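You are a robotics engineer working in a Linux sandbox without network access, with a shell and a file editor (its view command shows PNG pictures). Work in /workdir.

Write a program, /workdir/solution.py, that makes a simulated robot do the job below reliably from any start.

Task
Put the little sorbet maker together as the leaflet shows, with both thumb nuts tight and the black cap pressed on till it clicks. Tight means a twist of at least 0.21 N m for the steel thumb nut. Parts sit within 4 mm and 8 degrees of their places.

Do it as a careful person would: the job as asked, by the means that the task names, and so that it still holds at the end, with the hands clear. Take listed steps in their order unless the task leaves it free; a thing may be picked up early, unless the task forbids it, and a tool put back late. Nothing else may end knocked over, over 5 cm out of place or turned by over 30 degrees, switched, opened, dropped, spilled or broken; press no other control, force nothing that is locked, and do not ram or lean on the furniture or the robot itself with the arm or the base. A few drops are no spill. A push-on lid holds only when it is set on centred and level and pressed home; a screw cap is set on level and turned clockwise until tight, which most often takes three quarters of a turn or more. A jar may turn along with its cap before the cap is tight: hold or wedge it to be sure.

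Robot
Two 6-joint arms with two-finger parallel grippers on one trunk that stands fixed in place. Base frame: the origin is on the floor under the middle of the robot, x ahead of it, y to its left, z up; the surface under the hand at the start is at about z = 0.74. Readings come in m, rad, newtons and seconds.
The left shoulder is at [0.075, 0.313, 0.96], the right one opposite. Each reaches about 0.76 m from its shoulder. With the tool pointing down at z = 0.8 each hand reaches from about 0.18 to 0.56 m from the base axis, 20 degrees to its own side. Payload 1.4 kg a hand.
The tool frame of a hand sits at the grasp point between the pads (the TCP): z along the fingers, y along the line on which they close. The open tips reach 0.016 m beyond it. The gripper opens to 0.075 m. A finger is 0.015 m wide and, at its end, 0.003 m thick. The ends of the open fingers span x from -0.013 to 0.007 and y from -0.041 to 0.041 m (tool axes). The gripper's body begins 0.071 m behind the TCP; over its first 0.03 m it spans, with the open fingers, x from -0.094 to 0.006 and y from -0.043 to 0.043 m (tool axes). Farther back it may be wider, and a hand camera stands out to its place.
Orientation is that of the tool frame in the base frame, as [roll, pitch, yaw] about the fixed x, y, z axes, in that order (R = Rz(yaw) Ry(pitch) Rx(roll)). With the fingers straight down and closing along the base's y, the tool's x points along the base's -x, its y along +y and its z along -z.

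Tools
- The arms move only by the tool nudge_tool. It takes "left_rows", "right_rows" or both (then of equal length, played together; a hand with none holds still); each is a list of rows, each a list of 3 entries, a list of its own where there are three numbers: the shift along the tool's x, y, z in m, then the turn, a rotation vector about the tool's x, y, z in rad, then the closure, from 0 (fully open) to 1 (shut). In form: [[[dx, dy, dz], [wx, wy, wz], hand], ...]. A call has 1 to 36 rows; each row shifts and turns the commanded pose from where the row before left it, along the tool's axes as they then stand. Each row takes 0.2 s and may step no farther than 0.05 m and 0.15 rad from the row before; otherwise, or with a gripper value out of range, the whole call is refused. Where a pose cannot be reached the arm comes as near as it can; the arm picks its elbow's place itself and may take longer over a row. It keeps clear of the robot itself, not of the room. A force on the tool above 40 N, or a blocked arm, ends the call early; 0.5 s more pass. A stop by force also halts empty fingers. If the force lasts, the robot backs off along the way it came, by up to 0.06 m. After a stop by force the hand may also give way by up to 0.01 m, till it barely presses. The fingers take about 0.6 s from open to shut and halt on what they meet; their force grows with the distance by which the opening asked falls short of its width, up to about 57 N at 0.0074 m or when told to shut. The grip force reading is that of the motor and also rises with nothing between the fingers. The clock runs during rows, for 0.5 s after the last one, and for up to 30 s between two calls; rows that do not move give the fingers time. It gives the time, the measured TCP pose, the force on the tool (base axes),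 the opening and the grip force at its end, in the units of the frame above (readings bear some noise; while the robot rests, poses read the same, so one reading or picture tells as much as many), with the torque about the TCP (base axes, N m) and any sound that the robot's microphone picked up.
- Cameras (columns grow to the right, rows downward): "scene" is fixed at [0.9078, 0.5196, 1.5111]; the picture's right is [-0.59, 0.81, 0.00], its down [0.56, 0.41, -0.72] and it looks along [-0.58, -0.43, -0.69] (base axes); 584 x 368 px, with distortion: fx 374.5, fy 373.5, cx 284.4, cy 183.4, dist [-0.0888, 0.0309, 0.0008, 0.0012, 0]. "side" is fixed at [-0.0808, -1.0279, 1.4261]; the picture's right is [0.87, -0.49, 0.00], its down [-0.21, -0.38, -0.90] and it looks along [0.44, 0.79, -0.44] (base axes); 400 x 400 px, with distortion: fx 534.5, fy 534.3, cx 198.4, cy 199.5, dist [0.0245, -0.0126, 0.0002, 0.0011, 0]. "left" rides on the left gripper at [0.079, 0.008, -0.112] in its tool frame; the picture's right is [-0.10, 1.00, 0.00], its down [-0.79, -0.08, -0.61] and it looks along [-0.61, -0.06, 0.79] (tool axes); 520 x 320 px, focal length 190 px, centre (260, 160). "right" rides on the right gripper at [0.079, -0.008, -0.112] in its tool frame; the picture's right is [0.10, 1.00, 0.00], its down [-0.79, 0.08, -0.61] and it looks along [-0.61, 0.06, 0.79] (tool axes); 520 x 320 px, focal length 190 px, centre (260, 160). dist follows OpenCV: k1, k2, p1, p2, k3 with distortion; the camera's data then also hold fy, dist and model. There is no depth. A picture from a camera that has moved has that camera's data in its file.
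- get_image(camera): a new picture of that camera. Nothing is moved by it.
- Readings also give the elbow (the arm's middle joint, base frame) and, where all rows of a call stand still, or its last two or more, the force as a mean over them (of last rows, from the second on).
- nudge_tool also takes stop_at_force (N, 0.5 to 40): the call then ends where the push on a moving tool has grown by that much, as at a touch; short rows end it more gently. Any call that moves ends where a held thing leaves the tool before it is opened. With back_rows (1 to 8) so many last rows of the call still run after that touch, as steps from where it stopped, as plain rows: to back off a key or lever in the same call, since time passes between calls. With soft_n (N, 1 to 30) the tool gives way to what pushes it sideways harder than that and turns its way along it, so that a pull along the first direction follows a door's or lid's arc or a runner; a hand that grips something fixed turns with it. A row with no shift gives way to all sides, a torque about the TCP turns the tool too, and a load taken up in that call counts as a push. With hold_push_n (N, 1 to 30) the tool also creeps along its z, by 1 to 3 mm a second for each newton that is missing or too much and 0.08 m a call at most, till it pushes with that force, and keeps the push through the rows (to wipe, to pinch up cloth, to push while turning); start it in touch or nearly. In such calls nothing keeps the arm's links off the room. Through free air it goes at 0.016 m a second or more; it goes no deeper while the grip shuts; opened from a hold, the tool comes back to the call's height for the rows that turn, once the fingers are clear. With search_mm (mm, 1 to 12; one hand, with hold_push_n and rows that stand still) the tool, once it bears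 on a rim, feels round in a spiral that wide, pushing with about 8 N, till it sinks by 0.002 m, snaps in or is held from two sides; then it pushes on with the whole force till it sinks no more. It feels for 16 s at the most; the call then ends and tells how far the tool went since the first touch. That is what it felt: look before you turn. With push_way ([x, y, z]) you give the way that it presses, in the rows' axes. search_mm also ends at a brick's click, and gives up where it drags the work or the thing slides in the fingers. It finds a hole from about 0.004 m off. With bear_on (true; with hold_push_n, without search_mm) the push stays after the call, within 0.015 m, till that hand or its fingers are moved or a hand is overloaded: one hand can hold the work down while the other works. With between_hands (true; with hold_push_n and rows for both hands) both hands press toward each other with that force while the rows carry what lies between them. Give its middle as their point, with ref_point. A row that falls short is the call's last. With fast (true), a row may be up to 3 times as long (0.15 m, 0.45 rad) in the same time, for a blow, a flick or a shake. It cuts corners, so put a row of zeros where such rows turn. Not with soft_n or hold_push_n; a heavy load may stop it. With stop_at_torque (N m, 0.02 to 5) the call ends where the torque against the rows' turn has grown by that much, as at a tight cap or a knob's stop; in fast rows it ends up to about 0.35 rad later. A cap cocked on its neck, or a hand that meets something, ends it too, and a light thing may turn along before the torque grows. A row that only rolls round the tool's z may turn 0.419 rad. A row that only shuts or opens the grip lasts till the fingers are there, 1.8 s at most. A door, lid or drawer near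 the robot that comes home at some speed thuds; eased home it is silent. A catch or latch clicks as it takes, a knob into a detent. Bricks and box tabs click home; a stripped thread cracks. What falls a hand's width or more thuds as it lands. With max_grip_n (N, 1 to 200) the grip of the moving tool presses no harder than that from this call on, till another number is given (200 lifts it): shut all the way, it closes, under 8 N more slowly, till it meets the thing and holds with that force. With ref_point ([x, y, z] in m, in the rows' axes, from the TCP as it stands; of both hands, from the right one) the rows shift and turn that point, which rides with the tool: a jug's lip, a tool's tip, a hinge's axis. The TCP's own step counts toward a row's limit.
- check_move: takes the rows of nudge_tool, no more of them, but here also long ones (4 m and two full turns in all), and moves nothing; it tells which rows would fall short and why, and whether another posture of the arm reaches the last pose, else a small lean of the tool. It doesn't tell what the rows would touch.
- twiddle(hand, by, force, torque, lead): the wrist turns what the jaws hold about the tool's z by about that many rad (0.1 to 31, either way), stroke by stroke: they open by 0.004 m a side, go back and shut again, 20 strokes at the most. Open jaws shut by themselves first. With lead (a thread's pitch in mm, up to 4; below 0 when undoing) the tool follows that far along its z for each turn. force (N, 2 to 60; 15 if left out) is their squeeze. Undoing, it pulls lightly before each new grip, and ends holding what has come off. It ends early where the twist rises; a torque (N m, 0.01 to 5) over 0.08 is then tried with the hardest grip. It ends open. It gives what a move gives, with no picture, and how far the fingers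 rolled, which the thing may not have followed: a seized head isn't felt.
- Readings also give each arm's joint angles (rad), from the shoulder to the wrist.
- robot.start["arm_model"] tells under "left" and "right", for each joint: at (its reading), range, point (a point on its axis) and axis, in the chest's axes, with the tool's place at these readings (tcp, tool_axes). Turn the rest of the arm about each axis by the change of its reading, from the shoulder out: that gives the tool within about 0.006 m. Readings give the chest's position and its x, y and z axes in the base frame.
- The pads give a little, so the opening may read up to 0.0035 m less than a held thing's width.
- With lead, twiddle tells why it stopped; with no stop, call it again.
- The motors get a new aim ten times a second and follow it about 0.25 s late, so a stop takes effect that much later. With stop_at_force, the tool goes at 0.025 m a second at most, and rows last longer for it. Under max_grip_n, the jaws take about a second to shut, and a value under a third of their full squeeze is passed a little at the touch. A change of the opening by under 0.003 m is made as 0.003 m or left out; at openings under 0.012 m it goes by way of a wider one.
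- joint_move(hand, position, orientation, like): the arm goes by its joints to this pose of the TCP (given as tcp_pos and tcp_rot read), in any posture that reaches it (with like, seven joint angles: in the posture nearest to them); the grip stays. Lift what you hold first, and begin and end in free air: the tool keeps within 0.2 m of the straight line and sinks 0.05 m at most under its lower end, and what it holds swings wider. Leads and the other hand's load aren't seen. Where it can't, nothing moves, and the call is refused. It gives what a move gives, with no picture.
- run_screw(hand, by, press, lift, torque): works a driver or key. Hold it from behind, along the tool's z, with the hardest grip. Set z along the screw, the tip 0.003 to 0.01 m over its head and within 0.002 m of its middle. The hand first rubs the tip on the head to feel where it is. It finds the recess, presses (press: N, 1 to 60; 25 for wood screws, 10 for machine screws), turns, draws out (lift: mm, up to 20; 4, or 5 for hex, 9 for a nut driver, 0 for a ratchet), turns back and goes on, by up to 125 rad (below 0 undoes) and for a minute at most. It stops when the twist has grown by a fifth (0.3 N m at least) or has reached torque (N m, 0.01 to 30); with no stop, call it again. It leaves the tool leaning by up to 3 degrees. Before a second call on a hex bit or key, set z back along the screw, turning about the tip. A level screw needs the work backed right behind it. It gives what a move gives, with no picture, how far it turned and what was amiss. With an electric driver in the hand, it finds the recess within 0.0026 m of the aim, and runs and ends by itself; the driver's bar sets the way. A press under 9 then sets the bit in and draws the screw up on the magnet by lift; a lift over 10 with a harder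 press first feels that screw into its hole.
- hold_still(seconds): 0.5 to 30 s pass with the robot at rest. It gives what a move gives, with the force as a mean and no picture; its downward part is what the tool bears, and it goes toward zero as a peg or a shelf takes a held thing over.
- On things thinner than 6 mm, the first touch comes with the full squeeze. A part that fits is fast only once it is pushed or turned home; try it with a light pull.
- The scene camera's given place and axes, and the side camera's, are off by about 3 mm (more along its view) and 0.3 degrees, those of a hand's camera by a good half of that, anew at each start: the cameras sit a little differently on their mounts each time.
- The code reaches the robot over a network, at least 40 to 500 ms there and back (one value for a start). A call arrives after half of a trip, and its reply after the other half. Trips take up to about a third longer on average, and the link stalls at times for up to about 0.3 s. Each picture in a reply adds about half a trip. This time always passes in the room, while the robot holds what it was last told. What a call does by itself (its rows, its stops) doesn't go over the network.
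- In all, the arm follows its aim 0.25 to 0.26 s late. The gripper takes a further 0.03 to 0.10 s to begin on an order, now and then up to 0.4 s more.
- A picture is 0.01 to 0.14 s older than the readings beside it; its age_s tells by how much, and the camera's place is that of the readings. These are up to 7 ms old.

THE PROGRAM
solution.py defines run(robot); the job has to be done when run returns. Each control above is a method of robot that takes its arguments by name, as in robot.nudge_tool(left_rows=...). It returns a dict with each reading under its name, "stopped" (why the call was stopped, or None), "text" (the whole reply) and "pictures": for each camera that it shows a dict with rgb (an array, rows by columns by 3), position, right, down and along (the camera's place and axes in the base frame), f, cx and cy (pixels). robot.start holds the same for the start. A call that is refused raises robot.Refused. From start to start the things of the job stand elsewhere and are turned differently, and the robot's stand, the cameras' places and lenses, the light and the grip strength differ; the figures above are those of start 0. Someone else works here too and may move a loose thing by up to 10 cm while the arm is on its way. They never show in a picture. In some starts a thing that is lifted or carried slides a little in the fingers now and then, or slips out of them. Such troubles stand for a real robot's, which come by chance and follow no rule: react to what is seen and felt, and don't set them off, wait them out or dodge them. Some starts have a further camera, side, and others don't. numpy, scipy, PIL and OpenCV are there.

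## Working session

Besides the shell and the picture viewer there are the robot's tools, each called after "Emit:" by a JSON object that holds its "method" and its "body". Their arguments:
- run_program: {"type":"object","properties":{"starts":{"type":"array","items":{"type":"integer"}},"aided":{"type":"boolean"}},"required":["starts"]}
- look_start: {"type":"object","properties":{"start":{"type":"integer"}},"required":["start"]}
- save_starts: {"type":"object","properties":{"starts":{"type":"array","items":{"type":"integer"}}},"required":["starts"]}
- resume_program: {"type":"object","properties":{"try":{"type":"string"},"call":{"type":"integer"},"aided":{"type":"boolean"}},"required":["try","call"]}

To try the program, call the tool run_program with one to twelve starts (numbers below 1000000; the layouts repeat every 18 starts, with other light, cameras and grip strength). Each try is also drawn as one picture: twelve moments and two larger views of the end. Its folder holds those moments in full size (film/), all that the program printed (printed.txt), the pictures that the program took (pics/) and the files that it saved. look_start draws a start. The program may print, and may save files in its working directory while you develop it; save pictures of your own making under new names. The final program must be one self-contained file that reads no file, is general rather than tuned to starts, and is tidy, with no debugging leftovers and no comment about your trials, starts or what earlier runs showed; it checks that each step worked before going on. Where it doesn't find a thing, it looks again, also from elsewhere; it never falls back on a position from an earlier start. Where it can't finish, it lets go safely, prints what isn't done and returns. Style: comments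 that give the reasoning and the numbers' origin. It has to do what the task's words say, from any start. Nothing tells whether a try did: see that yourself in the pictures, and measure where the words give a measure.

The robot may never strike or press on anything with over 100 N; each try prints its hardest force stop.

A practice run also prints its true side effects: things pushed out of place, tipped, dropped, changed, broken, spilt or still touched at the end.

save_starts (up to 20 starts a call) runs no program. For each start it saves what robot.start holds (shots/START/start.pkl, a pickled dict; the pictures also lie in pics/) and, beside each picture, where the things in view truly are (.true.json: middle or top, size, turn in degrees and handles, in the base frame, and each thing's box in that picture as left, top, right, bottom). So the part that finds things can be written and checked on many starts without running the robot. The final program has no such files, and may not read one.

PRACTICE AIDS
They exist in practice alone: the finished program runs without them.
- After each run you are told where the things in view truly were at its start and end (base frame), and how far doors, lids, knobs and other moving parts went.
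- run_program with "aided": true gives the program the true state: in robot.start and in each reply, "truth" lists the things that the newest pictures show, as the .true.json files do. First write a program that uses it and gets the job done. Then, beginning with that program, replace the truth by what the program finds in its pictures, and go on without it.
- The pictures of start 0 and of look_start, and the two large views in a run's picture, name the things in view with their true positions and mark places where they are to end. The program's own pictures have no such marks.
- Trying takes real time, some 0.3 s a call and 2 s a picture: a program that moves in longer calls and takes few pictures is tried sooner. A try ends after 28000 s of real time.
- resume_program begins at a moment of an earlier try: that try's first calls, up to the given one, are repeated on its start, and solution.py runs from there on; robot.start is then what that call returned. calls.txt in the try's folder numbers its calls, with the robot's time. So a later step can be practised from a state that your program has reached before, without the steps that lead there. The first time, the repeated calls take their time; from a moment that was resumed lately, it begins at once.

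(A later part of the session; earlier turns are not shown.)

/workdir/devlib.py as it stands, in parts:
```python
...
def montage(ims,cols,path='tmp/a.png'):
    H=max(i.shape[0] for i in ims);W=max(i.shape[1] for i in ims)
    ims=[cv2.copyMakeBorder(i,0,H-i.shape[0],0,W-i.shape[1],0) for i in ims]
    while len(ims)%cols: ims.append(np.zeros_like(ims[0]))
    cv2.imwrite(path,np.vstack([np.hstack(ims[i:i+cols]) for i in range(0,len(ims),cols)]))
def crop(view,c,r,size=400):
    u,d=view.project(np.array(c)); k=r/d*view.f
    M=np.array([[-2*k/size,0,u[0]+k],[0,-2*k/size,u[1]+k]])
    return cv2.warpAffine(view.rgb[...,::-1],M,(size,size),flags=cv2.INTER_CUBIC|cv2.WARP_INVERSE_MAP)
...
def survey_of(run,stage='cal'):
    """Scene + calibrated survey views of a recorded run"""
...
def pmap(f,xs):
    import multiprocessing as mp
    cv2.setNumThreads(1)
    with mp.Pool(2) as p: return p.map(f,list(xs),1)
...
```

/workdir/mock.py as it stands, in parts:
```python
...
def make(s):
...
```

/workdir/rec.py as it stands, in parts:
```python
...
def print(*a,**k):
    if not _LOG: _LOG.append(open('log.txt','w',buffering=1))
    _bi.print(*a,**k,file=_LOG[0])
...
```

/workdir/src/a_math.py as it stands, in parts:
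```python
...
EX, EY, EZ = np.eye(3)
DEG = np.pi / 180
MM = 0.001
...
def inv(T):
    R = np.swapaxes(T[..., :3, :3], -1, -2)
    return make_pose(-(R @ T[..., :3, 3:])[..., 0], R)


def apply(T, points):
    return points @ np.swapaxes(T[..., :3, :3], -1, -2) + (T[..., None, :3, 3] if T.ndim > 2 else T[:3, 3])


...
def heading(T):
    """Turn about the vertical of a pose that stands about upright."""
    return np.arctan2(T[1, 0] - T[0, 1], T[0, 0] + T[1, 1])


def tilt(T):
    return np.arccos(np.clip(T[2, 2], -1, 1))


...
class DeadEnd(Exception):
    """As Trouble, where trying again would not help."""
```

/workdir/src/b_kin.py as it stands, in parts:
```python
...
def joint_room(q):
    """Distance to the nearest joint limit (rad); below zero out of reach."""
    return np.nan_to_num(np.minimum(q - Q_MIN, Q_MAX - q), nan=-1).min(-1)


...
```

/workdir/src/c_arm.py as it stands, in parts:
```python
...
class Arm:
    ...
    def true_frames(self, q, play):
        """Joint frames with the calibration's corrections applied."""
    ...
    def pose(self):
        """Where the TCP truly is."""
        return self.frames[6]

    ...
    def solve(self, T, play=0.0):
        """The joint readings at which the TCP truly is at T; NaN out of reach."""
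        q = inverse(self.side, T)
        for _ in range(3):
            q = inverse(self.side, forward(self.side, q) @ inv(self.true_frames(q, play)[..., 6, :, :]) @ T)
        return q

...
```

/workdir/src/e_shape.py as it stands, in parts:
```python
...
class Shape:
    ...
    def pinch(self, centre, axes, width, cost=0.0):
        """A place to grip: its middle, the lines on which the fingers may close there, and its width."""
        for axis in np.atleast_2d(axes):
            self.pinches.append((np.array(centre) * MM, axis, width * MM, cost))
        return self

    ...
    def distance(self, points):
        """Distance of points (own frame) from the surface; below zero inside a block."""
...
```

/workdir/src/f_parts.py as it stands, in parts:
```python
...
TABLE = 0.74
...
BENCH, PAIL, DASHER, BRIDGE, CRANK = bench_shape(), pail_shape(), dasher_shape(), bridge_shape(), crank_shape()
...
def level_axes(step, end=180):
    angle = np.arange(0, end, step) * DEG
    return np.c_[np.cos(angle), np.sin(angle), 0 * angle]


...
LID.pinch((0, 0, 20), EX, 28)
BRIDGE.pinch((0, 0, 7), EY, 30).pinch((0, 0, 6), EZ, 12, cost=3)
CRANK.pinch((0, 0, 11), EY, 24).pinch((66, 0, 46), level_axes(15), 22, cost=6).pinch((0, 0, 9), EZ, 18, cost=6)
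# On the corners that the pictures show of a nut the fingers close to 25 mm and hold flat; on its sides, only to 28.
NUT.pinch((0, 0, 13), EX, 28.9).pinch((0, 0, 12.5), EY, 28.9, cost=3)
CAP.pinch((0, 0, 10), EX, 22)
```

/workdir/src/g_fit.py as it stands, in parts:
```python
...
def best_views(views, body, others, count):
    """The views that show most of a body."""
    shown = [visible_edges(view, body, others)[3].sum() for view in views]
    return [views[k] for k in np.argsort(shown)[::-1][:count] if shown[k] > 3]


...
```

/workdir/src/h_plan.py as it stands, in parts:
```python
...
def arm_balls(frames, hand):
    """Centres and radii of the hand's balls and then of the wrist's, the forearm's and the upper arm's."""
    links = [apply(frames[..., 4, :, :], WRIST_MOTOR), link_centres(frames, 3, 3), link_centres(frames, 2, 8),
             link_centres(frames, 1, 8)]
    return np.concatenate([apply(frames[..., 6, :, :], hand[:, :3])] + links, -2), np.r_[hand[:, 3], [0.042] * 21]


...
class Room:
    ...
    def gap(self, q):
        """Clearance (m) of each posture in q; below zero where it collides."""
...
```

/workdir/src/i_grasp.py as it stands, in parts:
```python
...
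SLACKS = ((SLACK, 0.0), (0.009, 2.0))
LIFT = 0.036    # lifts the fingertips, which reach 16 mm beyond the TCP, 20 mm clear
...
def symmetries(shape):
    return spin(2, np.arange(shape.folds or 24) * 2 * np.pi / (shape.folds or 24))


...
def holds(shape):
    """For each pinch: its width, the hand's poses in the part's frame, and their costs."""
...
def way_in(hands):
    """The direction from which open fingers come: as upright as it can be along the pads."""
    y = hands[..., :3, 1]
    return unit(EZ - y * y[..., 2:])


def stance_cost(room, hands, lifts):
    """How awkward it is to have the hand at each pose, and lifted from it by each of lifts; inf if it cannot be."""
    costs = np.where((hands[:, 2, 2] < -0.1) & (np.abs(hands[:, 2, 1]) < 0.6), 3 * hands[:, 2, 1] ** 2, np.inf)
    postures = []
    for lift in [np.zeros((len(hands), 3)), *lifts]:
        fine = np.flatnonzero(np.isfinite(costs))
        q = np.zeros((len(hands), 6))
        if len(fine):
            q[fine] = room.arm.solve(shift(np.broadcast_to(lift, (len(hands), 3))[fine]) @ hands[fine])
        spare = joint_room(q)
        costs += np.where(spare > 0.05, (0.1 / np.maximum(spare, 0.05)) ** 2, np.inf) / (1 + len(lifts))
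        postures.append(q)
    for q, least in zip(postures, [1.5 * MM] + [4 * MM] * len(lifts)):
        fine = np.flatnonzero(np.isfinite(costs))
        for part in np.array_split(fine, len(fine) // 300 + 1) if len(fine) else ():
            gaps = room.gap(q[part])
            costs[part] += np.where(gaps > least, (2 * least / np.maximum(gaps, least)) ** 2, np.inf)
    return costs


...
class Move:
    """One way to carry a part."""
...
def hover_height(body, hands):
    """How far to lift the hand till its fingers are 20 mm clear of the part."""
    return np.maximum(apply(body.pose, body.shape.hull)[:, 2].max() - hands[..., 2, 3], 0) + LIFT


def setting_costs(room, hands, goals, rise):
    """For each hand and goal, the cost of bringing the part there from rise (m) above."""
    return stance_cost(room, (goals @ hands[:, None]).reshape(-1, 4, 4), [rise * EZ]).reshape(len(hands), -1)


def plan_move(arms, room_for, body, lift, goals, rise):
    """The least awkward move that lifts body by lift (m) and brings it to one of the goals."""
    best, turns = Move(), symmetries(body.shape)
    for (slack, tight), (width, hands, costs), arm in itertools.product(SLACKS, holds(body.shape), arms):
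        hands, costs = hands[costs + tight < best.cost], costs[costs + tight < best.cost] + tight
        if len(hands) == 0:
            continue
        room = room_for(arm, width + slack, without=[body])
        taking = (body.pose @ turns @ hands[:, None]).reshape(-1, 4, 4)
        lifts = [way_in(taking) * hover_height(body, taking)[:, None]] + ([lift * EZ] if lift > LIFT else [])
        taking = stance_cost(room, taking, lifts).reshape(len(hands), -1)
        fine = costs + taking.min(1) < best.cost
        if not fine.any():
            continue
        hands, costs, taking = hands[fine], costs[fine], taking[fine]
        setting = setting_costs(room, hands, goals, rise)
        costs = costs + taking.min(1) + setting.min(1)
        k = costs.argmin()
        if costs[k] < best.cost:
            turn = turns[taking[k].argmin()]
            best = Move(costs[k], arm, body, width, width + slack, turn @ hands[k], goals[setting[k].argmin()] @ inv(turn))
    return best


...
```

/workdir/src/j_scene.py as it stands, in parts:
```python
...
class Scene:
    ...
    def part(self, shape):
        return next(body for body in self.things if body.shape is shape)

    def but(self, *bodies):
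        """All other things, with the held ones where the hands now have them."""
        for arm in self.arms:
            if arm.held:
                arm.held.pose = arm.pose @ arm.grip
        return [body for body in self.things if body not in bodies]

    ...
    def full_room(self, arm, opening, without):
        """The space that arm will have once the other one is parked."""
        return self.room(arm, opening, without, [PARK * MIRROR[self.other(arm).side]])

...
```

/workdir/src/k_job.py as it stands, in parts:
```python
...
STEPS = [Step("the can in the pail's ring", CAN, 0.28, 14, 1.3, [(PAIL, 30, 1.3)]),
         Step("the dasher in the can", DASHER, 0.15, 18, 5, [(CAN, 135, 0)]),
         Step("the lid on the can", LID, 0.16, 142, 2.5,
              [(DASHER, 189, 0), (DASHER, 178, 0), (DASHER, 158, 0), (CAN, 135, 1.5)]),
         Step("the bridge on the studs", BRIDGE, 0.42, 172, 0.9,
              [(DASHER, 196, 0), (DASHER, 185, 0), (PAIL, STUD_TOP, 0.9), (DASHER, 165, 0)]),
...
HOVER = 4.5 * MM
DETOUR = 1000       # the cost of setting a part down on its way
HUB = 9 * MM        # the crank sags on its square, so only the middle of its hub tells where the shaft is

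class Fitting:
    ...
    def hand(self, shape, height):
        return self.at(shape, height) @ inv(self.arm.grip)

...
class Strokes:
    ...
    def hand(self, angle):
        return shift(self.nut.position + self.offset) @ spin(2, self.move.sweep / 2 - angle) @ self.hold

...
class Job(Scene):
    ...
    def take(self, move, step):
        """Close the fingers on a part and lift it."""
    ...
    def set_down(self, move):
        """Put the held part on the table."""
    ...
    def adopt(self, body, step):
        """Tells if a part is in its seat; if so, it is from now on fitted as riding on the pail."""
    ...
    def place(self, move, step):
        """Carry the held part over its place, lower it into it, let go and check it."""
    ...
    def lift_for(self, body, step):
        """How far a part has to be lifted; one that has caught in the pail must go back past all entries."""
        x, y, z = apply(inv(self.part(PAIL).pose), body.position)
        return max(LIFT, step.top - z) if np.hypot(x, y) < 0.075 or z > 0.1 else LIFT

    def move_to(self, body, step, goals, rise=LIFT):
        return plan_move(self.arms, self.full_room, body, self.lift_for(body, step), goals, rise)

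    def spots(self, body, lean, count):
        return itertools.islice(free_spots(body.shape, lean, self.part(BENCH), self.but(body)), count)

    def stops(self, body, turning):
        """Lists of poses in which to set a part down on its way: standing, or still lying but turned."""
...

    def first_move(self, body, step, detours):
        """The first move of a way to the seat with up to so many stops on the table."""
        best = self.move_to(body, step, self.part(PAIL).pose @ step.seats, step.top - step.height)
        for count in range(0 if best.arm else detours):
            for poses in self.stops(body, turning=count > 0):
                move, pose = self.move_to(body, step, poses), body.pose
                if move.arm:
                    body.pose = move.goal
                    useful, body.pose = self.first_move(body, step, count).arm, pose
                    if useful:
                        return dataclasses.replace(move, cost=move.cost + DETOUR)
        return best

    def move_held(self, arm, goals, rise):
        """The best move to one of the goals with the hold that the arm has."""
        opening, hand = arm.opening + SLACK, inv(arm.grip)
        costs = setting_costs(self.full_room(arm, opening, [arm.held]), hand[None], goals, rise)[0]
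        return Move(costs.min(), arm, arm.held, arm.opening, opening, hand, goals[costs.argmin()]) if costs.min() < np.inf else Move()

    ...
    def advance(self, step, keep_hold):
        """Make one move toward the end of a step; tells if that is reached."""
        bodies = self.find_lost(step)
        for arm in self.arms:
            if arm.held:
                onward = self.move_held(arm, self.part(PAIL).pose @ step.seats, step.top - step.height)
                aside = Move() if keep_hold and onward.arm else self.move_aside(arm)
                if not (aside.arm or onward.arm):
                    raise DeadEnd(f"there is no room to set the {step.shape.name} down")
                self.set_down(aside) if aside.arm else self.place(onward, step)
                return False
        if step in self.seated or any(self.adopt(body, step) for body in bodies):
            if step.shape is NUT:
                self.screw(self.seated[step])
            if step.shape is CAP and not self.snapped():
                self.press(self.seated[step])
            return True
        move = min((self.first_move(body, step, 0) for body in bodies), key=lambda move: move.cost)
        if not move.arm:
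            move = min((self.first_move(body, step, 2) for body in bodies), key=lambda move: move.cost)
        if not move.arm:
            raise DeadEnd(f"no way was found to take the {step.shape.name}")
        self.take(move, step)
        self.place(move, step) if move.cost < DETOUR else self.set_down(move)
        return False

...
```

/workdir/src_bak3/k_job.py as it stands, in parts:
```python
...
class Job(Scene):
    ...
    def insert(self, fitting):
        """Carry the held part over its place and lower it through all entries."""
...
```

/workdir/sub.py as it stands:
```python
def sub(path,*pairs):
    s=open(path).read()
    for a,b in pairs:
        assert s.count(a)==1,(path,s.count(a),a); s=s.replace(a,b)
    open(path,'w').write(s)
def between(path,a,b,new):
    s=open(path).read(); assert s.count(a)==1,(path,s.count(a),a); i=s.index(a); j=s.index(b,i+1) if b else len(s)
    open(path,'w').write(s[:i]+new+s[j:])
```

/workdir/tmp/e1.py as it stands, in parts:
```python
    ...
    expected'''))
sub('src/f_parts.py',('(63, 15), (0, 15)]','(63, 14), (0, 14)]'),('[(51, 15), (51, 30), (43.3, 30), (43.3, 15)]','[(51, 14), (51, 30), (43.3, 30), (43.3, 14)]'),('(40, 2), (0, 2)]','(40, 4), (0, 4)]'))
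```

View /workdir/tmp/a.png

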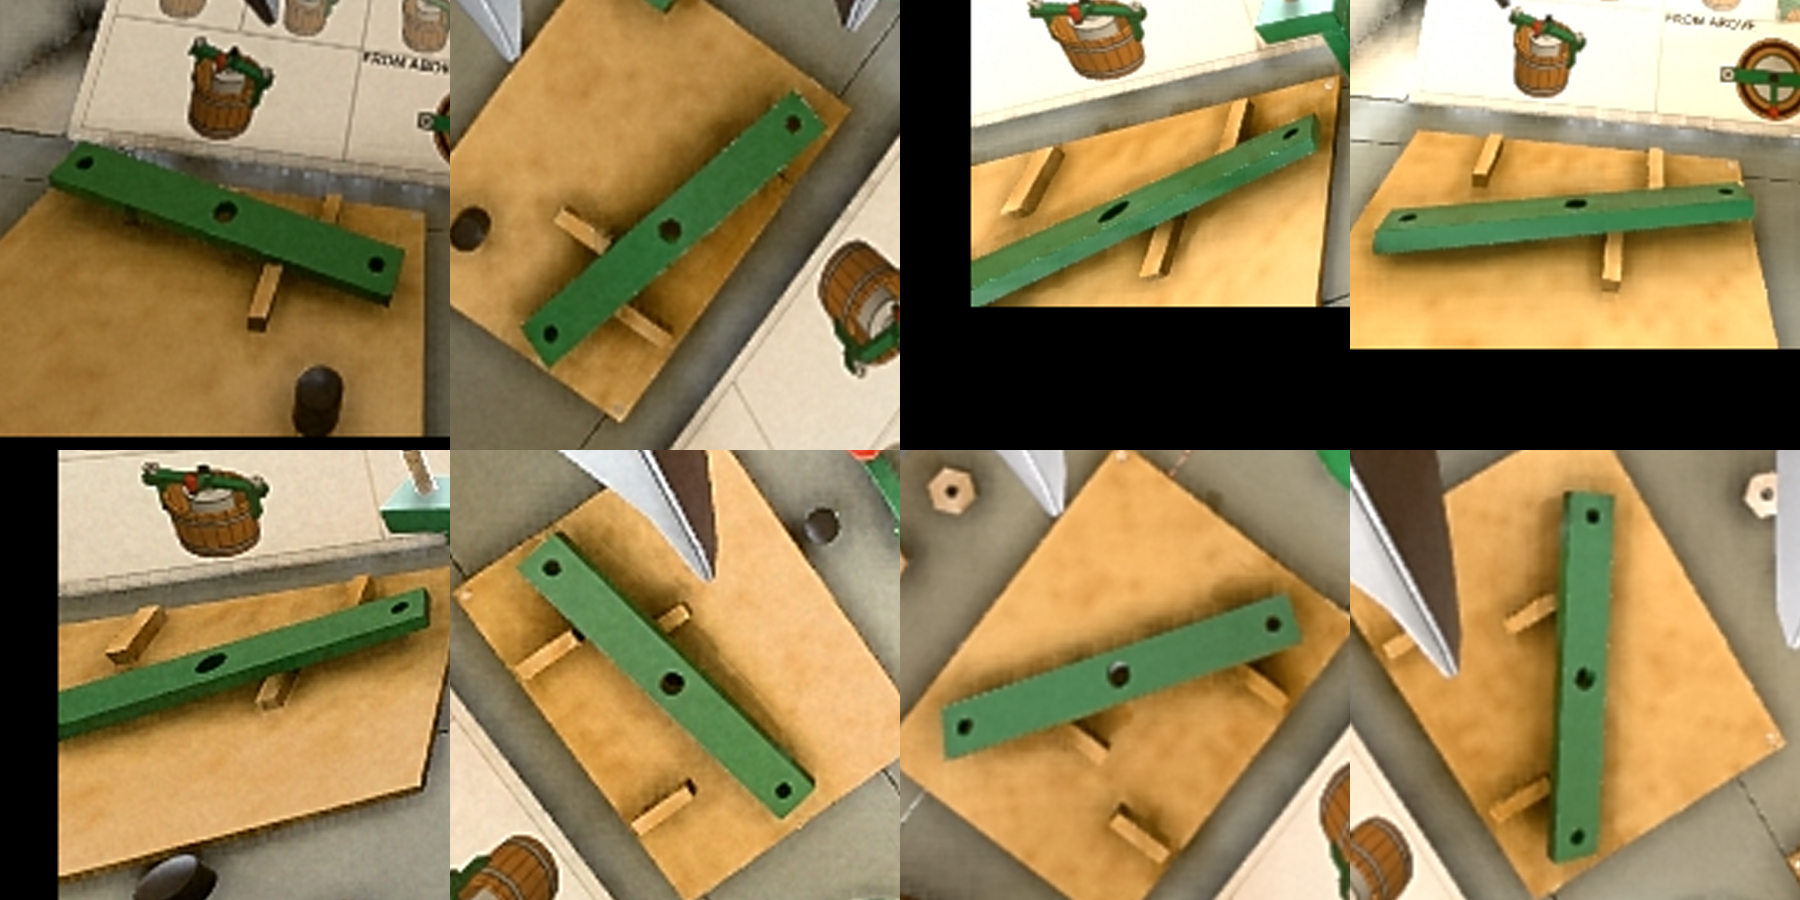

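```bash
cd /workdir && cat > tmp/q2.py <<'E'
import sys; sys.path.insert(0,'/workdir')
from mock import *
def prep(s,upto):
    J,R,out=make(s)
    for step in STEPS[:upto]:
        b=[b for b in J.things if b.shape is step.shape and b not in J.assembled]
        b=b[0] if len(b)==1 else min(b,key=lambda b:J.first_move(b,step,0).cost)
        b.pose=J.part(PAIL).pose@step.seats[0]; assert J.adopt(b,step)
    return J
def why(J,body,step):
    turns=symmetries(body.shape)
    for (slack,t),(k,(width,hands,costs)),arm in itertools.product(SLACKS,enumerate(holds(body.shape)),J.arms):
        room=J.full_room(arm,width+slack,[body])
        taking=(body.pose@turns@hands[:,None]).reshape(-1,4,4)
        ok=(taking[:,2,2]<-.1)&(np.abs(taking[:,2,1])<.6); q=arm.solve(taking); rk=ok&(joint_room(q)>.05)
        g=np.full(len(q),-1.); g[rk]=room.gap(q[rk]) if rk.any() else 0
        c=stance_cost(room,taking,[way_in(taking)*hover_height(body,taking)[:,None]]).reshape(len(hands),-1).min(1)
        st=setting_costs(room,hands,J.part(PAIL).pose@step.seats,step.top-step.height).min(1)
        print('  slack',slack,'pinch',k,arm.side,'n',len(hands),'down',ok.sum(),'reach',rk.sum(),'best gap %.1f'%(g.max()*1e3),'take',np.isfinite(c).sum(),'set',np.isfinite(st).sum(),'both',np.isfinite(c+st).sum())
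if __name__=='__main__':
  for s,k in [a.split(':') for a in sys.argv[1:]]:
    s,k=int(s),int(k); J=prep(s,k); step=STEPS[k]
    for b in J.things:
        if b.shape is step.shape and b not in J.assembled: print(s,b.shape.name,b.position,tilt(b.pose)/DEG,b.score,'pail',J.part(PAIL).position,heading(J.part(PAIL).pose)/DEG); why(J,b,step)
E
python3 tmp/q2.py 14:3 15:3 17:3 4:5
```

```text
14 bridge [0.4146 0.2741 0.7558] 25.938508074968084 0.8125412366251713 pail [0.4209 0.0205 0.7395] 89.11679594396752
  slack 0.016 pinch 0 left n 244 down 260 reach 248 best gap -0.1 take 0 set 68 both 0
  slack 0.016 pinch 0 right n 244 down 260 reach 0 best gap -1000.0 take 0 set 46 both 0
  slack 0.016 pinch 1 left n 116 down 0 reach 0 best gap -1000.0 take 0 set 0 both 0
  slack 0.016 pinch 1 right n 116 down 0 reach 0 best gap -1000.0 take 0 set 0 both 0
  slack 0.009 pinch 0 left n 244 down 260 reach 248 best gap 1.4 take 0 set 68 both 0
  slack 0.009 pinch 0 right n 244 down 260 reach 0 best gap -1000.0 take 0 set 46 both 0
  slack 0.009 pinch 1 left n 116 down 0 reach 0 best gap -1000.0 take 0 set 0 both 0
  slack 0.009 pinch 1 right n 116 down 0 reach 0 best gap -1000.0 take 0 set 0 both 0
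15 bridge [0.5697 0.2726 0.7556] 4.363710031363663 0.8756906853202047 pail [0.4865 0.0124 0.7392] 78.13084034582546
  slack 0.016 pinch 0 left n 244 down 260 reach 194 best gap 10.8 take 80 set 6 both 0
  slack 0.016 pinch 0 right n 244 down 260 reach 0 best gap -1000.0 take 0 set 34 both 0
  slack 0.016 pinch 1 left n 116 down 0 reach 0 best gap -1000.0 take 0 set 0 both 0
  slack 0.016 pinch 1 right n 116 down 0 reach 0 best gap -1000.0 take 0 set 0 both 0
  slack 0.009 pinch 0 left n 244 down 260 reach 194 best gap 10.9 take 82 set 6 both 0
  slack 0.009 pinch 0 right n 244 down 260 reach 0 best gap -1000.0 take 0 set 34 both 0
  slack 0.009 pinch 1 left n 116 down 0 reach 0 best gap -1000.0 take 0 set 0 both 0
  slack 0.009 pinch 1 right n 116 down 0 reach 0 best gap -1000.0 take 0 set 0 both 0
17 bridge [0.4456 0.2933 0.7538] 25.89618083554103 0.8014603966855041 pail [0.451  0.0208 0.7392] 86.43970025727411
  slack 0.016 pinch 0 left n 244 down 260 reach 162 best gap -2.1 take 0 set 74 both 0
  slack 0.016 pinch 0 right n 244 down 260 reach 2 best gap -10.2 take 0 set 38 both 0
  slack 0.016 pinch 1 left n 116 down 0 reach 0 best gap -1000.0 take 0 set 0 both 0
  slack 0.016 pinch 1 right n 116 down 0 reach 0 best gap -1000.0 take 0 set 0 both 0
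  slack 0.009 pinch 0 left n 244 down 260 reach 162 best gap -0.6 take 0 set 74 both 0
  slack 0.009 pinch 0 right n 244 down 260 reach 2 best gap -10.2 take 0 set 38 both 0
  slack 0.009 pinch 1 left n 116 down 0 reach 0 best gap -1000.0 take 0 set 0 both 0
  slack 0.009 pinch 1 right n 116 down 0 reach 0 best gap -1000.0 take 0 set 0 both 0
4 nut [ 0.6037 -0.0085  0.7404] 0.0 0.6611834421023453 pail [0.4146 0.0576 0.7394] 106.50608135555387
  slack 0.016 pinch 0 left n 600 down 1740 reach 170 best gap 1.4 take 0 set 210 both 0
  slack 0.016 pinch 0 right n 600 down 1740 reach 170 best gap -5.6 take 0 set 236 both 0
  slack 0.016 pinch 1 left n 600 down 1740 reach 164 best gap -7.0 take 0 set 212 both 0
  slack 0.016 pinch 1 right n 600 down 1740 reach 170 best gap 0.3 take 0 set 236 both 0
  slack 0.009 pinch 0 left n 600 down 1740 reach 170 best gap 1.4 take 0 set 210 both 0
  slack 0.009 pinch 0 right n 600 down 1740 reach 170 best gap -5.6 take 0 set 236 both 0
  slack 0.009 pinch 1 left n 600 down 1740 reach 164 best gap -4.6 take 0 set 212 both 0
  slack 0.009 pinch 1 right n 600 down 1740 reach 170 best gap 0.4 take 0 set 236 both 0
```

```bash
cd /workdir && cat > tmp/q3.py <<'E'
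import sys; sys.path.insert(0,'/workdir'); sys.path.insert(0,'/workdir/tmp')
from q2 import *
s,k=map(int,sys.argv[1].split(':')); J=prep(s,k); step=STEPS[k]
body=[b for b in J.things if b.shape is step.shape and b not in J.assembled][0]
print('bench',J.part(BENCH).position,heading(J.part(BENCH).pose)/DEG)
turns=symmetries(body.shape)
for (pk,(width,hands,costs)),arm in itertools.product(enumerate(holds(body.shape)),J.arms):
    room=J.full_room(arm,width+.009,[body])
    taking=(body.pose@turns@hands[:,None]).reshape(-1,4,4)
    q=arm.solve(taking); rk=(taking[:,2,2]<-.1)&(np.abs(taking[:,2,1])<.6)&(joint_room(q)>.05)
    if not rk.any(): continue
    q=q[rk]; T=taking[rk]; g=room.gap(q)
    for i in np.argsort(-g)[:3]:
        c,r=arm_balls(arm.true_frames(q[i],0.),room.hand); r=r+.005*(r>.01); c,r=c[:-8],r[:-8]; o=[]
        for b in room.bodies:
            d=b.shape.distance(apply(inv(b.pose),c))-r
            if d.min()<.012: o.append((b.shape.name,round(d.min()*1e3,1),int(d.argmin())-len(room.hand),(apply(inv(T[i]),c[d.argmin()])*1e3).round().tolist()))
        print(pk,arm.side,'gap %.1f'%(g[i]*1e3),'pitch %.0f'%(np.arccos(-T[i][2,2])/DEG),q[i].round(2),'table %.1f'%((c[:,2]-r-TABLE).min()*1e3),o)
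E
python3 tmp/q3.py 4:5; python3 tmp/q3.py 17:3
```

```text
bench [0.5821 0.2762 0.7405] 0.13002386843983235
0 left gap 1.4 pitch 42 [-0.64  1.28 -0.81  0.59  0.53 -0.71] table 4.9 [('pail', np.float64(2.1), -2, [60.0, -0.0, -125.0]), ('dasher', np.float64(1.4), 10, [-46.0, 81.0, -274.0]), ('bridge', np.float64(3.2), 3, [-56.0, 14.0, -198.0])]
0 left gap 1.4 pitch 42 [-0.64  1.28 -0.81  0.59  0.53 -0.71] table 4.9 [('pail', np.float64(2.1), -2, [60.0, -0.0, -125.0]), ('dasher', np.float64(1.4), 10, [-46.0, 81.0, -274.0]), ('bridge', np.float64(3.2), 3, [-56.0, 14.0, -198.0])]
0 left gap 0.1 pitch 42 [-0.64  1.26 -0.79  0.58  0.53 -0.71] table 7.1 [('pail', np.float64(0.1), -1, [84.0, -0.0, -120.0]), ('dasher', np.float64(3.1), 10, [-46.0, 81.0, -274.0]), ('bridge', np.float64(1.2), 3, [-56.0, 14.0, -198.0])]
0 right gap -5.6 pitch 42 [ 0.53  1.17 -0.53  0.31 -0.19  0.21] table 0.4 [('bench', np.float64(11.5), -28, [-94.0, -46.0, -69.0]), ('pail', np.float64(-4.0), 3, [-46.0, -7.0, -203.0]), ('bridge', np.float64(-5.6), 2, [-47.0, -14.0, -239.0])]
0 right gap -5.6 pitch 42 [ 0.53  1.17 -0.53  0.31 -0.19  0.21] table 0.4 [('bench', np.float64(11.5), -28, [-94.0, -46.0, -69.0]), ('pail', np.float64(-4.0), 3, [-46.0, -7.0, -203.0]), ('bridge', np.float64(-5.6), 2, [-47.0, -14.0, -239.0])]
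0 right gap -5.9 pitch 36 [ 0.52  1.29 -0.81  0.57 -0.16  0.22] table -2.3 [('bench', np.float64(-1.9), -28, [-94.0, -46.0, -69.0]), ('pail', np.float64(-5.9), -1, [84.0, -0.0, -120.0]), ('bridge', np.float64(4.3), 2, [-47.0, -12.0, -239.0])]
1 left gap -4.6 pitch 48 [-0.39  1.24 -0.68  0.45 -0.66  0.76] table 6.4 [('bench', np.float64(-4.6), -18, [-78.0, 28.0, -87.0]), ('nut', np.float64(5.7), 9, [-61.0, -117.0, -292.0])]
1 left gap -4.6 pitch 48 [-0.39  1.24 -0.68  0.45 -0.66  0.76] table 6.4 [('bench', np.float64(-4.6), -18, [-78.0, 28.0, -87.0]), ('nut', np.float64(5.7), 9, [-61.0, -117.0, -292.0])]
1 left gap -5.1 pitch 48 [-0.39  1.25 -0.69  0.45 -0.65  0.76] table 4.4 [('bench', np.float64(-5.1), -18, [-78.0, 28.0, -87.0]), ('nut', np.float64(3.3), 9, [-61.0, -117.0, -292.0])]
1 right gap 0.4 pitch 48 [ 0.43  1.08 -0.3   0.06  0.25 -0.23] table 6.4 [('bench', np.float64(9.3), -28, [-94.0, -46.0, -69.0]), ('pail', np.float64(7.8), 3, [-46.0, 8.0, -202.0]), ('bridge', np.float64(7.2), 4, [-44.0, -0.0, -166.0])]
1 right gap 0.4 pitch 48 [ 0.43  1.08 -0.3   0.06  0.25 -0.23] table 6.4 [('bench', np.float64(9.3), -28, [-94.0, -46.0, -69.0]), ('pail', np.float64(7.8), 3, [-46.0, 8.0, -202.0]), ('bridge', np.float64(7.2), 4, [-44.0, -0.0, -166.0])]
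1 right gap -0.2 pitch 42 [ 0.44  1.13 -0.48  0.29  0.22 -0.24] table 6.6 [('bench', np.float64(-0.2), -28, [-94.0, -46.0, -69.0]), ('pail', np.float64(0.2), 3, [-46.0, 7.0, -203.0]), ('bridge', np.float64(1.2), 3, [-46.0, 7.0, -203.0])]
bench [0.5136 0.2816 0.7402] 0.3331405593309249
0 left gap -0.6 pitch 26 [ 0.21  0.57  0.53  0.14 -0.33 -0.81] table 7.5 [('bench', np.float64(-0.6), -210, [-5.0, 22.0, 16.0])]
0 left gap -0.6 pitch 26 [ 0.21  0.57  0.53  0.14 -0.33 -0.81] table 7.5 [('bench', np.float64(-0.6), -210, [-5.0, 22.0, 16.0])]
0 left gap -0.9 pitch 27 [ 0.24  0.63  0.43  0.27 -0.42 -0.76] table 7.2 [('bench', np.float64(-0.9), -210, [-5.0, 22.0, 16.0])]
0 right gap -10.2 pitch 58 [ 1.12  1.49 -1.07  0.16 -0.39 -0.3 ] table -2.2 [('bench', np.float64(-10.2), -1, [84.0, -0.0, -120.0])]
0 right gap -10.2 pitch 58 [ 1.12  1.49 -1.07  0.16 -0.39 -0.3 ] table -2.2 [('bench', np.float64(-10.2), -1, [84.0, -0.0, -120.0])]
```

```bash
cd /workdir && grep -n "def pinch" -A8 src/e_shape.py && python3 - <<'E'
from sub import *
sub('src/f_parts.py',
("NUT.pinch((0, 0, 13), EX, 28.9).pinch((0, 0, 12.5), EY, 28.9, cost=3)","NUT.pinch((0, 0, 13), EX, 28.9).pinch((0, 0, 13), level_axes(10, 60)[1:], 28.9, cost=3)"),
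("BRIDGE.pinch((0, 0, 7), EY, 30).pinch((0, 0, 6), EZ, 12, cost=3)","BRIDGE.pinch((0, 0, 7), EY, 30).pinch((0, 0, 6), EZ, 12, cost=3)\nfor _x in (-12, 12):\n    BRIDGE.pinch((_x, 0, 9), EY, 30, cost=4).pinch((2 * _x, 0, 9), EY, 30, cost=12)"))
E
python3 tmp/q3.py 4:5 | awk '{k=$1$2} k!=p{print} {p=k}' | cut -c1-250; python3 tmp/q2.py 14:3 15:3 17:3 4:5 | grep -v "take 0"
```

```text
91:    def pinch(self, centre, axes, width, cost=0.0):
92-        """A place to grip: its middle, the lines on which the fingers may close there, and its width."""
93-        for axis in np.atleast_2d(axes):
94-            self.pinches.append((np.array(centre) * MM, axis, width * MM, cost))
95-        return self
96-
97-    def edges_from(self, eye):
98-        """Sharp edges and the outlines of round walls as seen from eye (own frame)."""
99-        points, tangents = [self.points], [self.tangents]
bench [0.5821 0.2762 0.7405] 0.13002386843983235
0 left gap 1.4 pitch 42 [-0.64  1.28 -0.81  0.59  0.53 -0.71] table 4.9 [('pail', np.float64(2.1), -2, [60.0, -0.0, -125.0]), ('dasher', np.float64(1.4), 10, [-46.0, 81.0, -274.0]), ('bridge', np.float64(3.2), 3, [-56.0, 14.0, -198.0])]
0 right gap -5.6 pitch 42 [ 0.53  1.17 -0.53  0.31 -0.19  0.21] table 0.4 [('bench', np.float64(11.5), -28, [-94.0, -46.0, -69.0]), ('pail', np.float64(-4.0), 3, [-46.0, -7.0, -203.0]), ('bridge', np.float64(-5.6), 2, [-47.0, -14.0, -239.0])]
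1 left gap -9.0 pitch 48 [-0.67  1.36 -0.94  0.68  0.71 -0.89] table 2.9 [('pail', np.float64(-8.2), 3, [-63.0, 15.0, -195.0]), ('dasher', np.float64(-8.3), 10, [-69.0, 92.0, -257.0]), ('bridge', np.float64(-9.0), 3, [-63.0, 15.0, -195.0])]
1 right gap -1.2 pitch 36 [ 0.5   1.21 -0.68  0.51 -0.04  0.06] table 7.4 [('bench', np.float64(-1.2), -28, [-94.0, -46.0, -69.0]), ('pail', np.float64(10.0), 3, [-44.0, -2.0, -203.0]), ('bridge', np.float64(9.2), 3, [-44.0, -2.0, -203.0])]
2 left gap -16.9 pitch 54 [-0.35  1.35 -0.88  0.62 -0.85  0.95] table -8.2 [('bench', np.float64(-16.9), -1, [84.0, 0.0, -120.0]), ('nut', np.float64(-3.3), 8, [-84.0, -162.0, -279.0])]
2 right gap -4.4 pitch 42 [ 0.47  1.14 -0.47  0.26  0.08 -0.09] table 2.7 [('bench', np.float64(1.3), -28, [-94.0, -46.0, -69.0]), ('pail', np.float64(-3.5), 3, [-44.0, 3.0, -203.0]), ('bridge', np.float64(-4.4), 2, [-44.0, 5.0, -240.0])]
3 left gap -4.6 pitch 48 [-0.39  1.24 -0.68  0.45 -0.66  0.76] table 6.9 [('bench', np.float64(-4.6), -18, [-78.0, 28.0, -87.0]), ('nut', np.float64(6.1), 9, [-61.0, -117.0, -292.0])]
3 right gap 0.9 pitch 48 [ 0.43  1.08 -0.3   0.06  0.25 -0.23] table 6.9 [('bench', np.float64(9.3), -28, [-94.0, -46.0, -69.0]), ('pail', np.float64(7.8), 3, [-46.0, 8.0, -202.0]), ('bridge', np.float64(7.2), 4, [-44.0, -0.0, -166.0])]
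4 left gap -0.3 pitch 48 [-0.41  1.14 -0.47  0.23 -0.54  0.57] table 6.9 [('bench', np.float64(-0.3), -1, [84.0, -0.0, -120.0]), ('nut', np.float64(7.5), 10, [-56.0, -77.0, -285.0])]
4 right gap 1.9 pitch 48 [ 0.4   1.11 -0.38  0.16  0.39 -0.38] table 6.9 [('bench', np.float64(4.0), -28, [-94.0, -46.0, -69.0])]
5 left gap 1.9 pitch 48 [-0.44  1.11 -0.36  0.08 -0.4   0.39] table 2.9 [('bench', np.float64(1.9), -1, [84.0, -0.0, -120.0]), ('pail', np.float64(9.7), 4, [-44.0, -0.0, -166.0]), ('dasher', np.float64(2.5), 10, [-46.0, -60.0, -298.0]), ('bridge', np
5 right gap -0.1 pitch 48 [ 0.38  1.17 -0.51  0.31  0.53 -0.55] table 6.9 [('bench', np.float64(-0.1), 1, [-99.0, -33.0, -166.0])]
14 bridge [0.4146 0.2741 0.7558] 25.938508074968084 0.8125412366251713 pail [0.4209 0.0205 0.7395] 89.11679594396752
  slack 0.016 pinch 2 left n 242 down 280 reach 261 best gap 1.9 take 5 set 72 both 0
  slack 0.016 pinch 3 left n 235 down 268 reach 252 best gap 2.2 take 7 set 69 both 0
  slack 0.016 pinch 4 left n 242 down 280 reach 261 best gap 1.9 take 5 set 72 both 0
  slack 0.016 pinch 5 left n 235 down 268 reach 252 best gap 2.2 take 7 set 69 both 0
  slack 0.009 pinch 2 left n 242 down 280 reach 261 best gap 3.5 take 15 set 72 both 3
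  slack 0.009 pinch 3 left n 235 down 268 reach 252 best gap 3.7 take 14 set 69 both 4
  slack 0.009 pinch 4 left n 242 down 280 reach 261 best gap 3.5 take 15 set 72 both 3
  slack 0.009 pinch 5 left n 235 down 268 reach 252 best gap 3.7 take 14 set 69 both 4
15 bridge [0.5697 0.2726 0.7556] 4.363710031363663 0.8756906853202047 pail [0.4865 0.0124 0.7392] 78.13084034582546
  slack 0.016 pinch 0 left n 244 down 260 reach 194 best gap 10.8 take 80 set 6 both 0
  slack 0.016 pinch 2 left n 242 down 280 reach 210 best gap 11.9 take 101 set 7 both 0
  slack 0.016 pinch 3 left n 235 down 268 reach 196 best gap 11.0 take 72 set 3 both 0
  slack 0.016 pinch 4 left n 242 down 280 reach 210 best gap 11.9 take 101 set 7 both 0
  slack 0.016 pinch 5 left n 235 down 268 reach 196 best gap 11.0 take 72 set 3 both 0
  slack 0.009 pinch 0 left n 244 down 260 reach 194 best gap 10.9 take 82 set 6 both 0
  slack 0.009 pinch 2 left n 242 down 280 reach 210 best gap 12.0 take 101 set 7 both 0
  slack 0.009 pinch 3 left n 235 down 268 reach 196 best gap 11.1 take 75 set 3 both 0
  slack 0.009 pinch 4 left n 242 down 280 reach 210 best gap 12.0 take 101 set 7 both 0
  slack 0.009 pinch 5 left n 235 down 268 reach 196 best gap 11.1 take 75 set 3 both 0
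17 bridge [0.4456 0.2933 0.7538] 25.89618083554103 0.8014603966855041 pail [0.451  0.0208 0.7392] 86.43970025727411
4 nut [ 0.6037 -0.0085  0.7404] 0.0 0.6611834421023453 pail [0.4146 0.0576 0.7394] 106.50608135555387
```

```bash
cd /workdir && python3 - <<'E'
from sub import *
sub('src/f_parts.py',
("\nfor _x in (-12, 12):\n    BRIDGE.pinch((_x, 0, 9), EY, 30, cost=4).pinch((2 * _x, 0, 9), EY, 30, cost=12)","\nBRIDGE.pinch((0, 0, 10), EY, 30, cost=2).pinch((12, 0, 9), EY, 30, cost=8)"),
("level_axes(10, 60)[1:], 28.9, cost=3)","level_axes(15, 60)[1:], 28.9, cost=3)"))
sub('src/i_grasp.py',
("def stance_cost(room, hands, lifts):","def stance_cost(room, hands, lifts, leeway=0.0):"),
("            gaps = room.gap(q[part])\n","            gaps = room.gap(q[part]) + leeway\n"),
('def plan_move(arms, room_for, body, lift, goals, rise):\n    """The least awkward move that lifts body by lift (m) and brings it to one of the goals."""',
 'def plan_move(arms, room_for, body, lift, goals, rise, leeway):\n    """The least awkward move that lifts body by lift (m) and brings it to one of the goals.\n\n    Where it takes the part, the arm may use up leeway (m) of the room that it usually keeps.\n    """'),
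("stance_cost(room, taking, lifts).reshape","stance_cost(room, taking, lifts, leeway).reshape"))
between('src/k_job.py','    def move_to(self','    def spots(self','''    def move_to(self, body, step, goals, leeway, rise=LIFT):
        return plan_move(self.arms, self.full_room, body, self.lift_for(body, step), goals, rise, leeway)

''')
between('src/k_job.py','    def first_move(self','    def move_held(self','''    def first_move(self, body, step, detours, leeway=0.0):
        """The first move of the best way to the seat with so many stops on the table."""
        if not detours:
            return self.move_to(body, step, self.part(PAIL).pose @ step.seats, leeway, step.top - step.height)
        best, start, turns = Move(), body.pose, symmetries(body.shape)
        for poses in self.stops(body, turning=detours > 1):
            while len(poses) and (move := self.move_to(body, step, poses, leeway)).arm:
                body.pose = move.goal
                cost, body.pose = move.cost + DETOUR + self.first_move(body, step, detours - 1).cost, start
                if cost < best.cost:
                    best = dataclasses.replace(move, cost=cost)
                # Next, the headings that differ from this one by 30 degrees or more.
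                poses = poses[(poses[:, :3, 0] @ (move.goal @ turns)[:, :3, 0].T).max(1) < np.cos(20 * DEG)]
            if best.arm:
                break
        return best

''')
between('src/k_job.py','        move = min((self.first_move(body, step, 0)','        self.take(move, step)','''        # The part goes straight to its seat if it can, else by way of the table; a tight squeeze comes last.
        for leeway, detours in itertools.product((0, 3 * MM), range(3)):
            move = min((self.first_move(body, step, detours, leeway) for body in bodies), key=lambda move: move.cost)
            if move.arm:
                break
        else:
            raise DeadEnd(f"no way was found to take the {step.shape.name}")
''')
sub('src/k_job.py',("self.place(move, step) if move.cost < DETOUR else self.set_down(move)","self.set_down(move) if detours else self.place(move, step)"),
("DETOUR = 1000       # the cost of setting a part down on its way\n",""),("move.cost + DETOUR + ","move.cost + "))
E
cat > tmp/q4.py <<'E'
import sys; sys.path.insert(0,'/workdir'); sys.path.insert(0,'/workdir/tmp')
from q2 import *
def f(a):
    s,k=map(int,a.split(':')); J=prep(s,k); step=STEPS[k]; o=[]
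    body=[b for b in J.things if b.shape is step.shape and b not in J.assembled][0]
    for _ in range(4):
        t=time.time()
        for leeway,detours in itertools.product((0,.003),range(3)):
            m=J.first_move(body,step,detours,leeway)
            if m.arm: break
        else: o.append('  none %.0fs'%(time.time()-t)); break
        o.append('  %s leeway %g detours %d cost %.1f width %.0f centre %s pitch %.0f/%.0f goal %s %.0f %.0f  %.0fs'%(m.arm.side,leeway,detours,m.cost,m.width*1e3,m.hand[:3,3].round(3),np.arccos(-(body.pose@m.hand)[2,2])/DEG,np.arccos(-(m.goal@m.hand)[2,2])/DEG,m.goal[:3,3].round(3),heading(m.goal)/DEG,tilt(m.goal)/DEG,time.time()-t))
        if not detours: break
        body.pose=m.goal
    return a+'\n'+'\n'.join(o)
print('\n'.join(pmap(f,sys.argv[1:])))
E
time python3 tmp/q4.py 6:6 3:6 14:3 15:3 17:3 8:3 4:5 15:5 0:5
```

```text
6:6
  none 13s
3:6
  right leeway 0 detours 2 cost 24.3 width 18 centre [ 0.001 -0.01   0.009] pitch 6/6 goal [ 0.383 -0.265  0.754] 120 86  16s
  left leeway 0 detours 0 cost 15.2 width 22 centre [ 0.069 -0.012  0.05 ] pitch 28/66 goal [ 0.419 -0.087  0.923] 178 0  1s
14:3
  left leeway 0 detours 0 cost 9.1 width 30 centre [ 0.005 -0.     0.022] pitch 32/18 goal [0.421 0.02  0.911] 89 0  0s
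15:3
  left leeway 0.003 detours 0 cost 16.2 width 30 centre [-0.004  0.     0.015] pitch 52/48 goal [0.486 0.012 0.911] 78 0  6s
17:3
  left leeway 0.003 detours 0 cost 7.5 width 30 centre [-0.003  0.     0.023] pitch 31/18 goal [0.451 0.021 0.911] -94 0  5s
8:3
  left leeway 0 detours 0 cost 3.5 width 30 centre [ 0.002 -0.     0.017] pitch 17/6 goal [0.356 0.058 0.911] 145 0  0s
4:5
  right leeway 0.003 detours 0 cost 7.1 width 29 centre [-0.01   0.     0.021] pitch 48/48 goal [ 0.442 -0.036  0.931] 32 0  11s
15:5
  right leeway 0 detours 0 cost 3.4 width 29 centre [-0.005  0.003  0.024] pitch 13/24 goal [ 0.466 -0.084  0.931] 63 0  1s
0:5
  left leeway 0 detours 0 cost 5.5 width 29 centre [-0.005  0.     0.018] pitch 15/48 goal [ 0.492 -0.047  0.931] -103 0  1s
real	0m36.648s
user	1m4.798s
sys	0m0.704s
```

```bash
cd /workdir && cat > tmp/q5.py <<'E'
import sys; sys.path.insert(0,'/workdir'); sys.path.insert(0,'/workdir/tmp')
from q2 import *
J=prep(6,6); step=STEPS[6]; b=J.part(CRANK); print(b.pose,b.score,'bench',J.part(BENCH).position,'pail',J.part(PAIL).position)
why(J,b,step)
for turning in (False,True):
    for poses in J.stops(b,turning):
        m=J.move_to(b,step,poses,0.); print(turning,poses[0,:3,3],len(poses),m.cost)
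S,V,tr=survey_of(RUNS[6],'lev'); b=S.part(CRANK)
montage([crop(v,b.position,0.14,450) for v in best_views(V,b,S.but(b),4)],4)
E
python3 tmp/q5.py | grep -v "reach 0" | awk 'NR<8 || !/take 0/'; python3 tmp/q3.py 6:6 | awk '{k=$1$2} k!=p{print} {p=k}' | cut -c1-250
```

```text
[[ 0.8721 -0.029   0.4885  0.4216]
 [-0.4814  0.1279  0.8671  0.2822]
 [-0.0876 -0.9914  0.0976  0.7517]
 [ 0.      0.      0.      1.    ]] 0.7094446876955373 bench [0.5631 0.1273 0.7404] pail [ 0.4449 -0.1197  0.7392]
  slack 0.016 pinch 1 left n 432 down 211 reach 100 best gap 4.7 take 15 set 70 both 0
  slack 0.016 pinch 2 left n 420 down 221 reach 82 best gap 0.1 take 0 set 42 both 0
  slack 0.016 pinch 3 left n 406 down 229 reach 18 best gap -24.4 take 0 set 0 both 0
  slack 0.016 pinch 12 left n 420 down 189 reach 79 best gap 2.6 take 3 set 58 both 0
  slack 0.016 pinch 13 left n 436 down 213 reach 81 best gap 6.5 take 6 set 0 both 0
  slack 0.009 pinch 1 left n 432 down 211 reach 100 best gap 5.4 take 20 set 70 both 0
  slack 0.009 pinch 12 left n 420 down 189 reach 79 best gap 3.2 take 4 set 58 both 0
  slack 0.009 pinch 13 left n 436 down 213 reach 81 best gap 7.1 take 8 set 0 both 0
False [0.3581 0.1377 0.7419] 2 inf
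False [ 0.3768 -0.2323  0.7419] 1 inf
False [ 0.3485 -0.311   0.7419] 8 inf
False [ 0.3581 -0.0373  0.7419] 1 inf
False [ 0.3485 -0.386   0.7419] 8 inf
False [ 0.3959 -0.25    0.7419] 8 inf
False [ 0.3959 -0.325   0.7419] 24 inf
False [ 0.3485 -0.461   0.7419] 8 inf
True [ 0.3822 -0.2896  0.7534] 1 inf
True [ 0.3711 -0.3695  0.7534] 2 inf
True [ 0.3592 -0.4463  0.7534] 3 inf
True [ 0.4572 -0.3646  0.7534] 2 inf
True [ 0.4461 -0.4445  0.7534] 3 inf
bench [0.5631 0.1273 0.7404] 0.06892993061717784
1 left gap 5.4 pitch 8 [-0.17  0.88 -0.11  0.86  0.13  1.93] table 5.4 [('bench', np.float64(5.6), -161, [8.0, -25.0, -7.0])]
2 left gap 1.2 pitch 20 [-0.16  1.21 -0.72  1.43  0.12  1.89] table 1.2 [('bench', np.float64(7.2), -161, [8.0, -25.0, -7.0])]
3 left gap -24.4 pitch 53 [-0.39  1.39 -0.7   1.46  0.79  1.66] table -20.4 [('bench', np.float64(-24.4), -18, [-78.0, 28.0, -87.0])]
11 left gap -2.0 pitch 27 [-0.12  0.62  0.6  -0.11  0.03  1.98] table -0.8 [('bench', np.float64(-2.0), -11, [-6.0, -28.0, -87.0])]
12 left gap 3.2 pitch 20 [-0.21  0.71  0.35  0.27  0.25  1.91] table 3.2 [('bench', np.float64(4.9), -145, [9.0, -28.0, -17.0])]
13 left gap 7.1 pitch 12 [-0.15  0.91 -0.14  0.96  0.17  0.36] table 7.3 [('bench', np.float64(7.1), -9, [-6.0, 28.0, -87.0])]
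```

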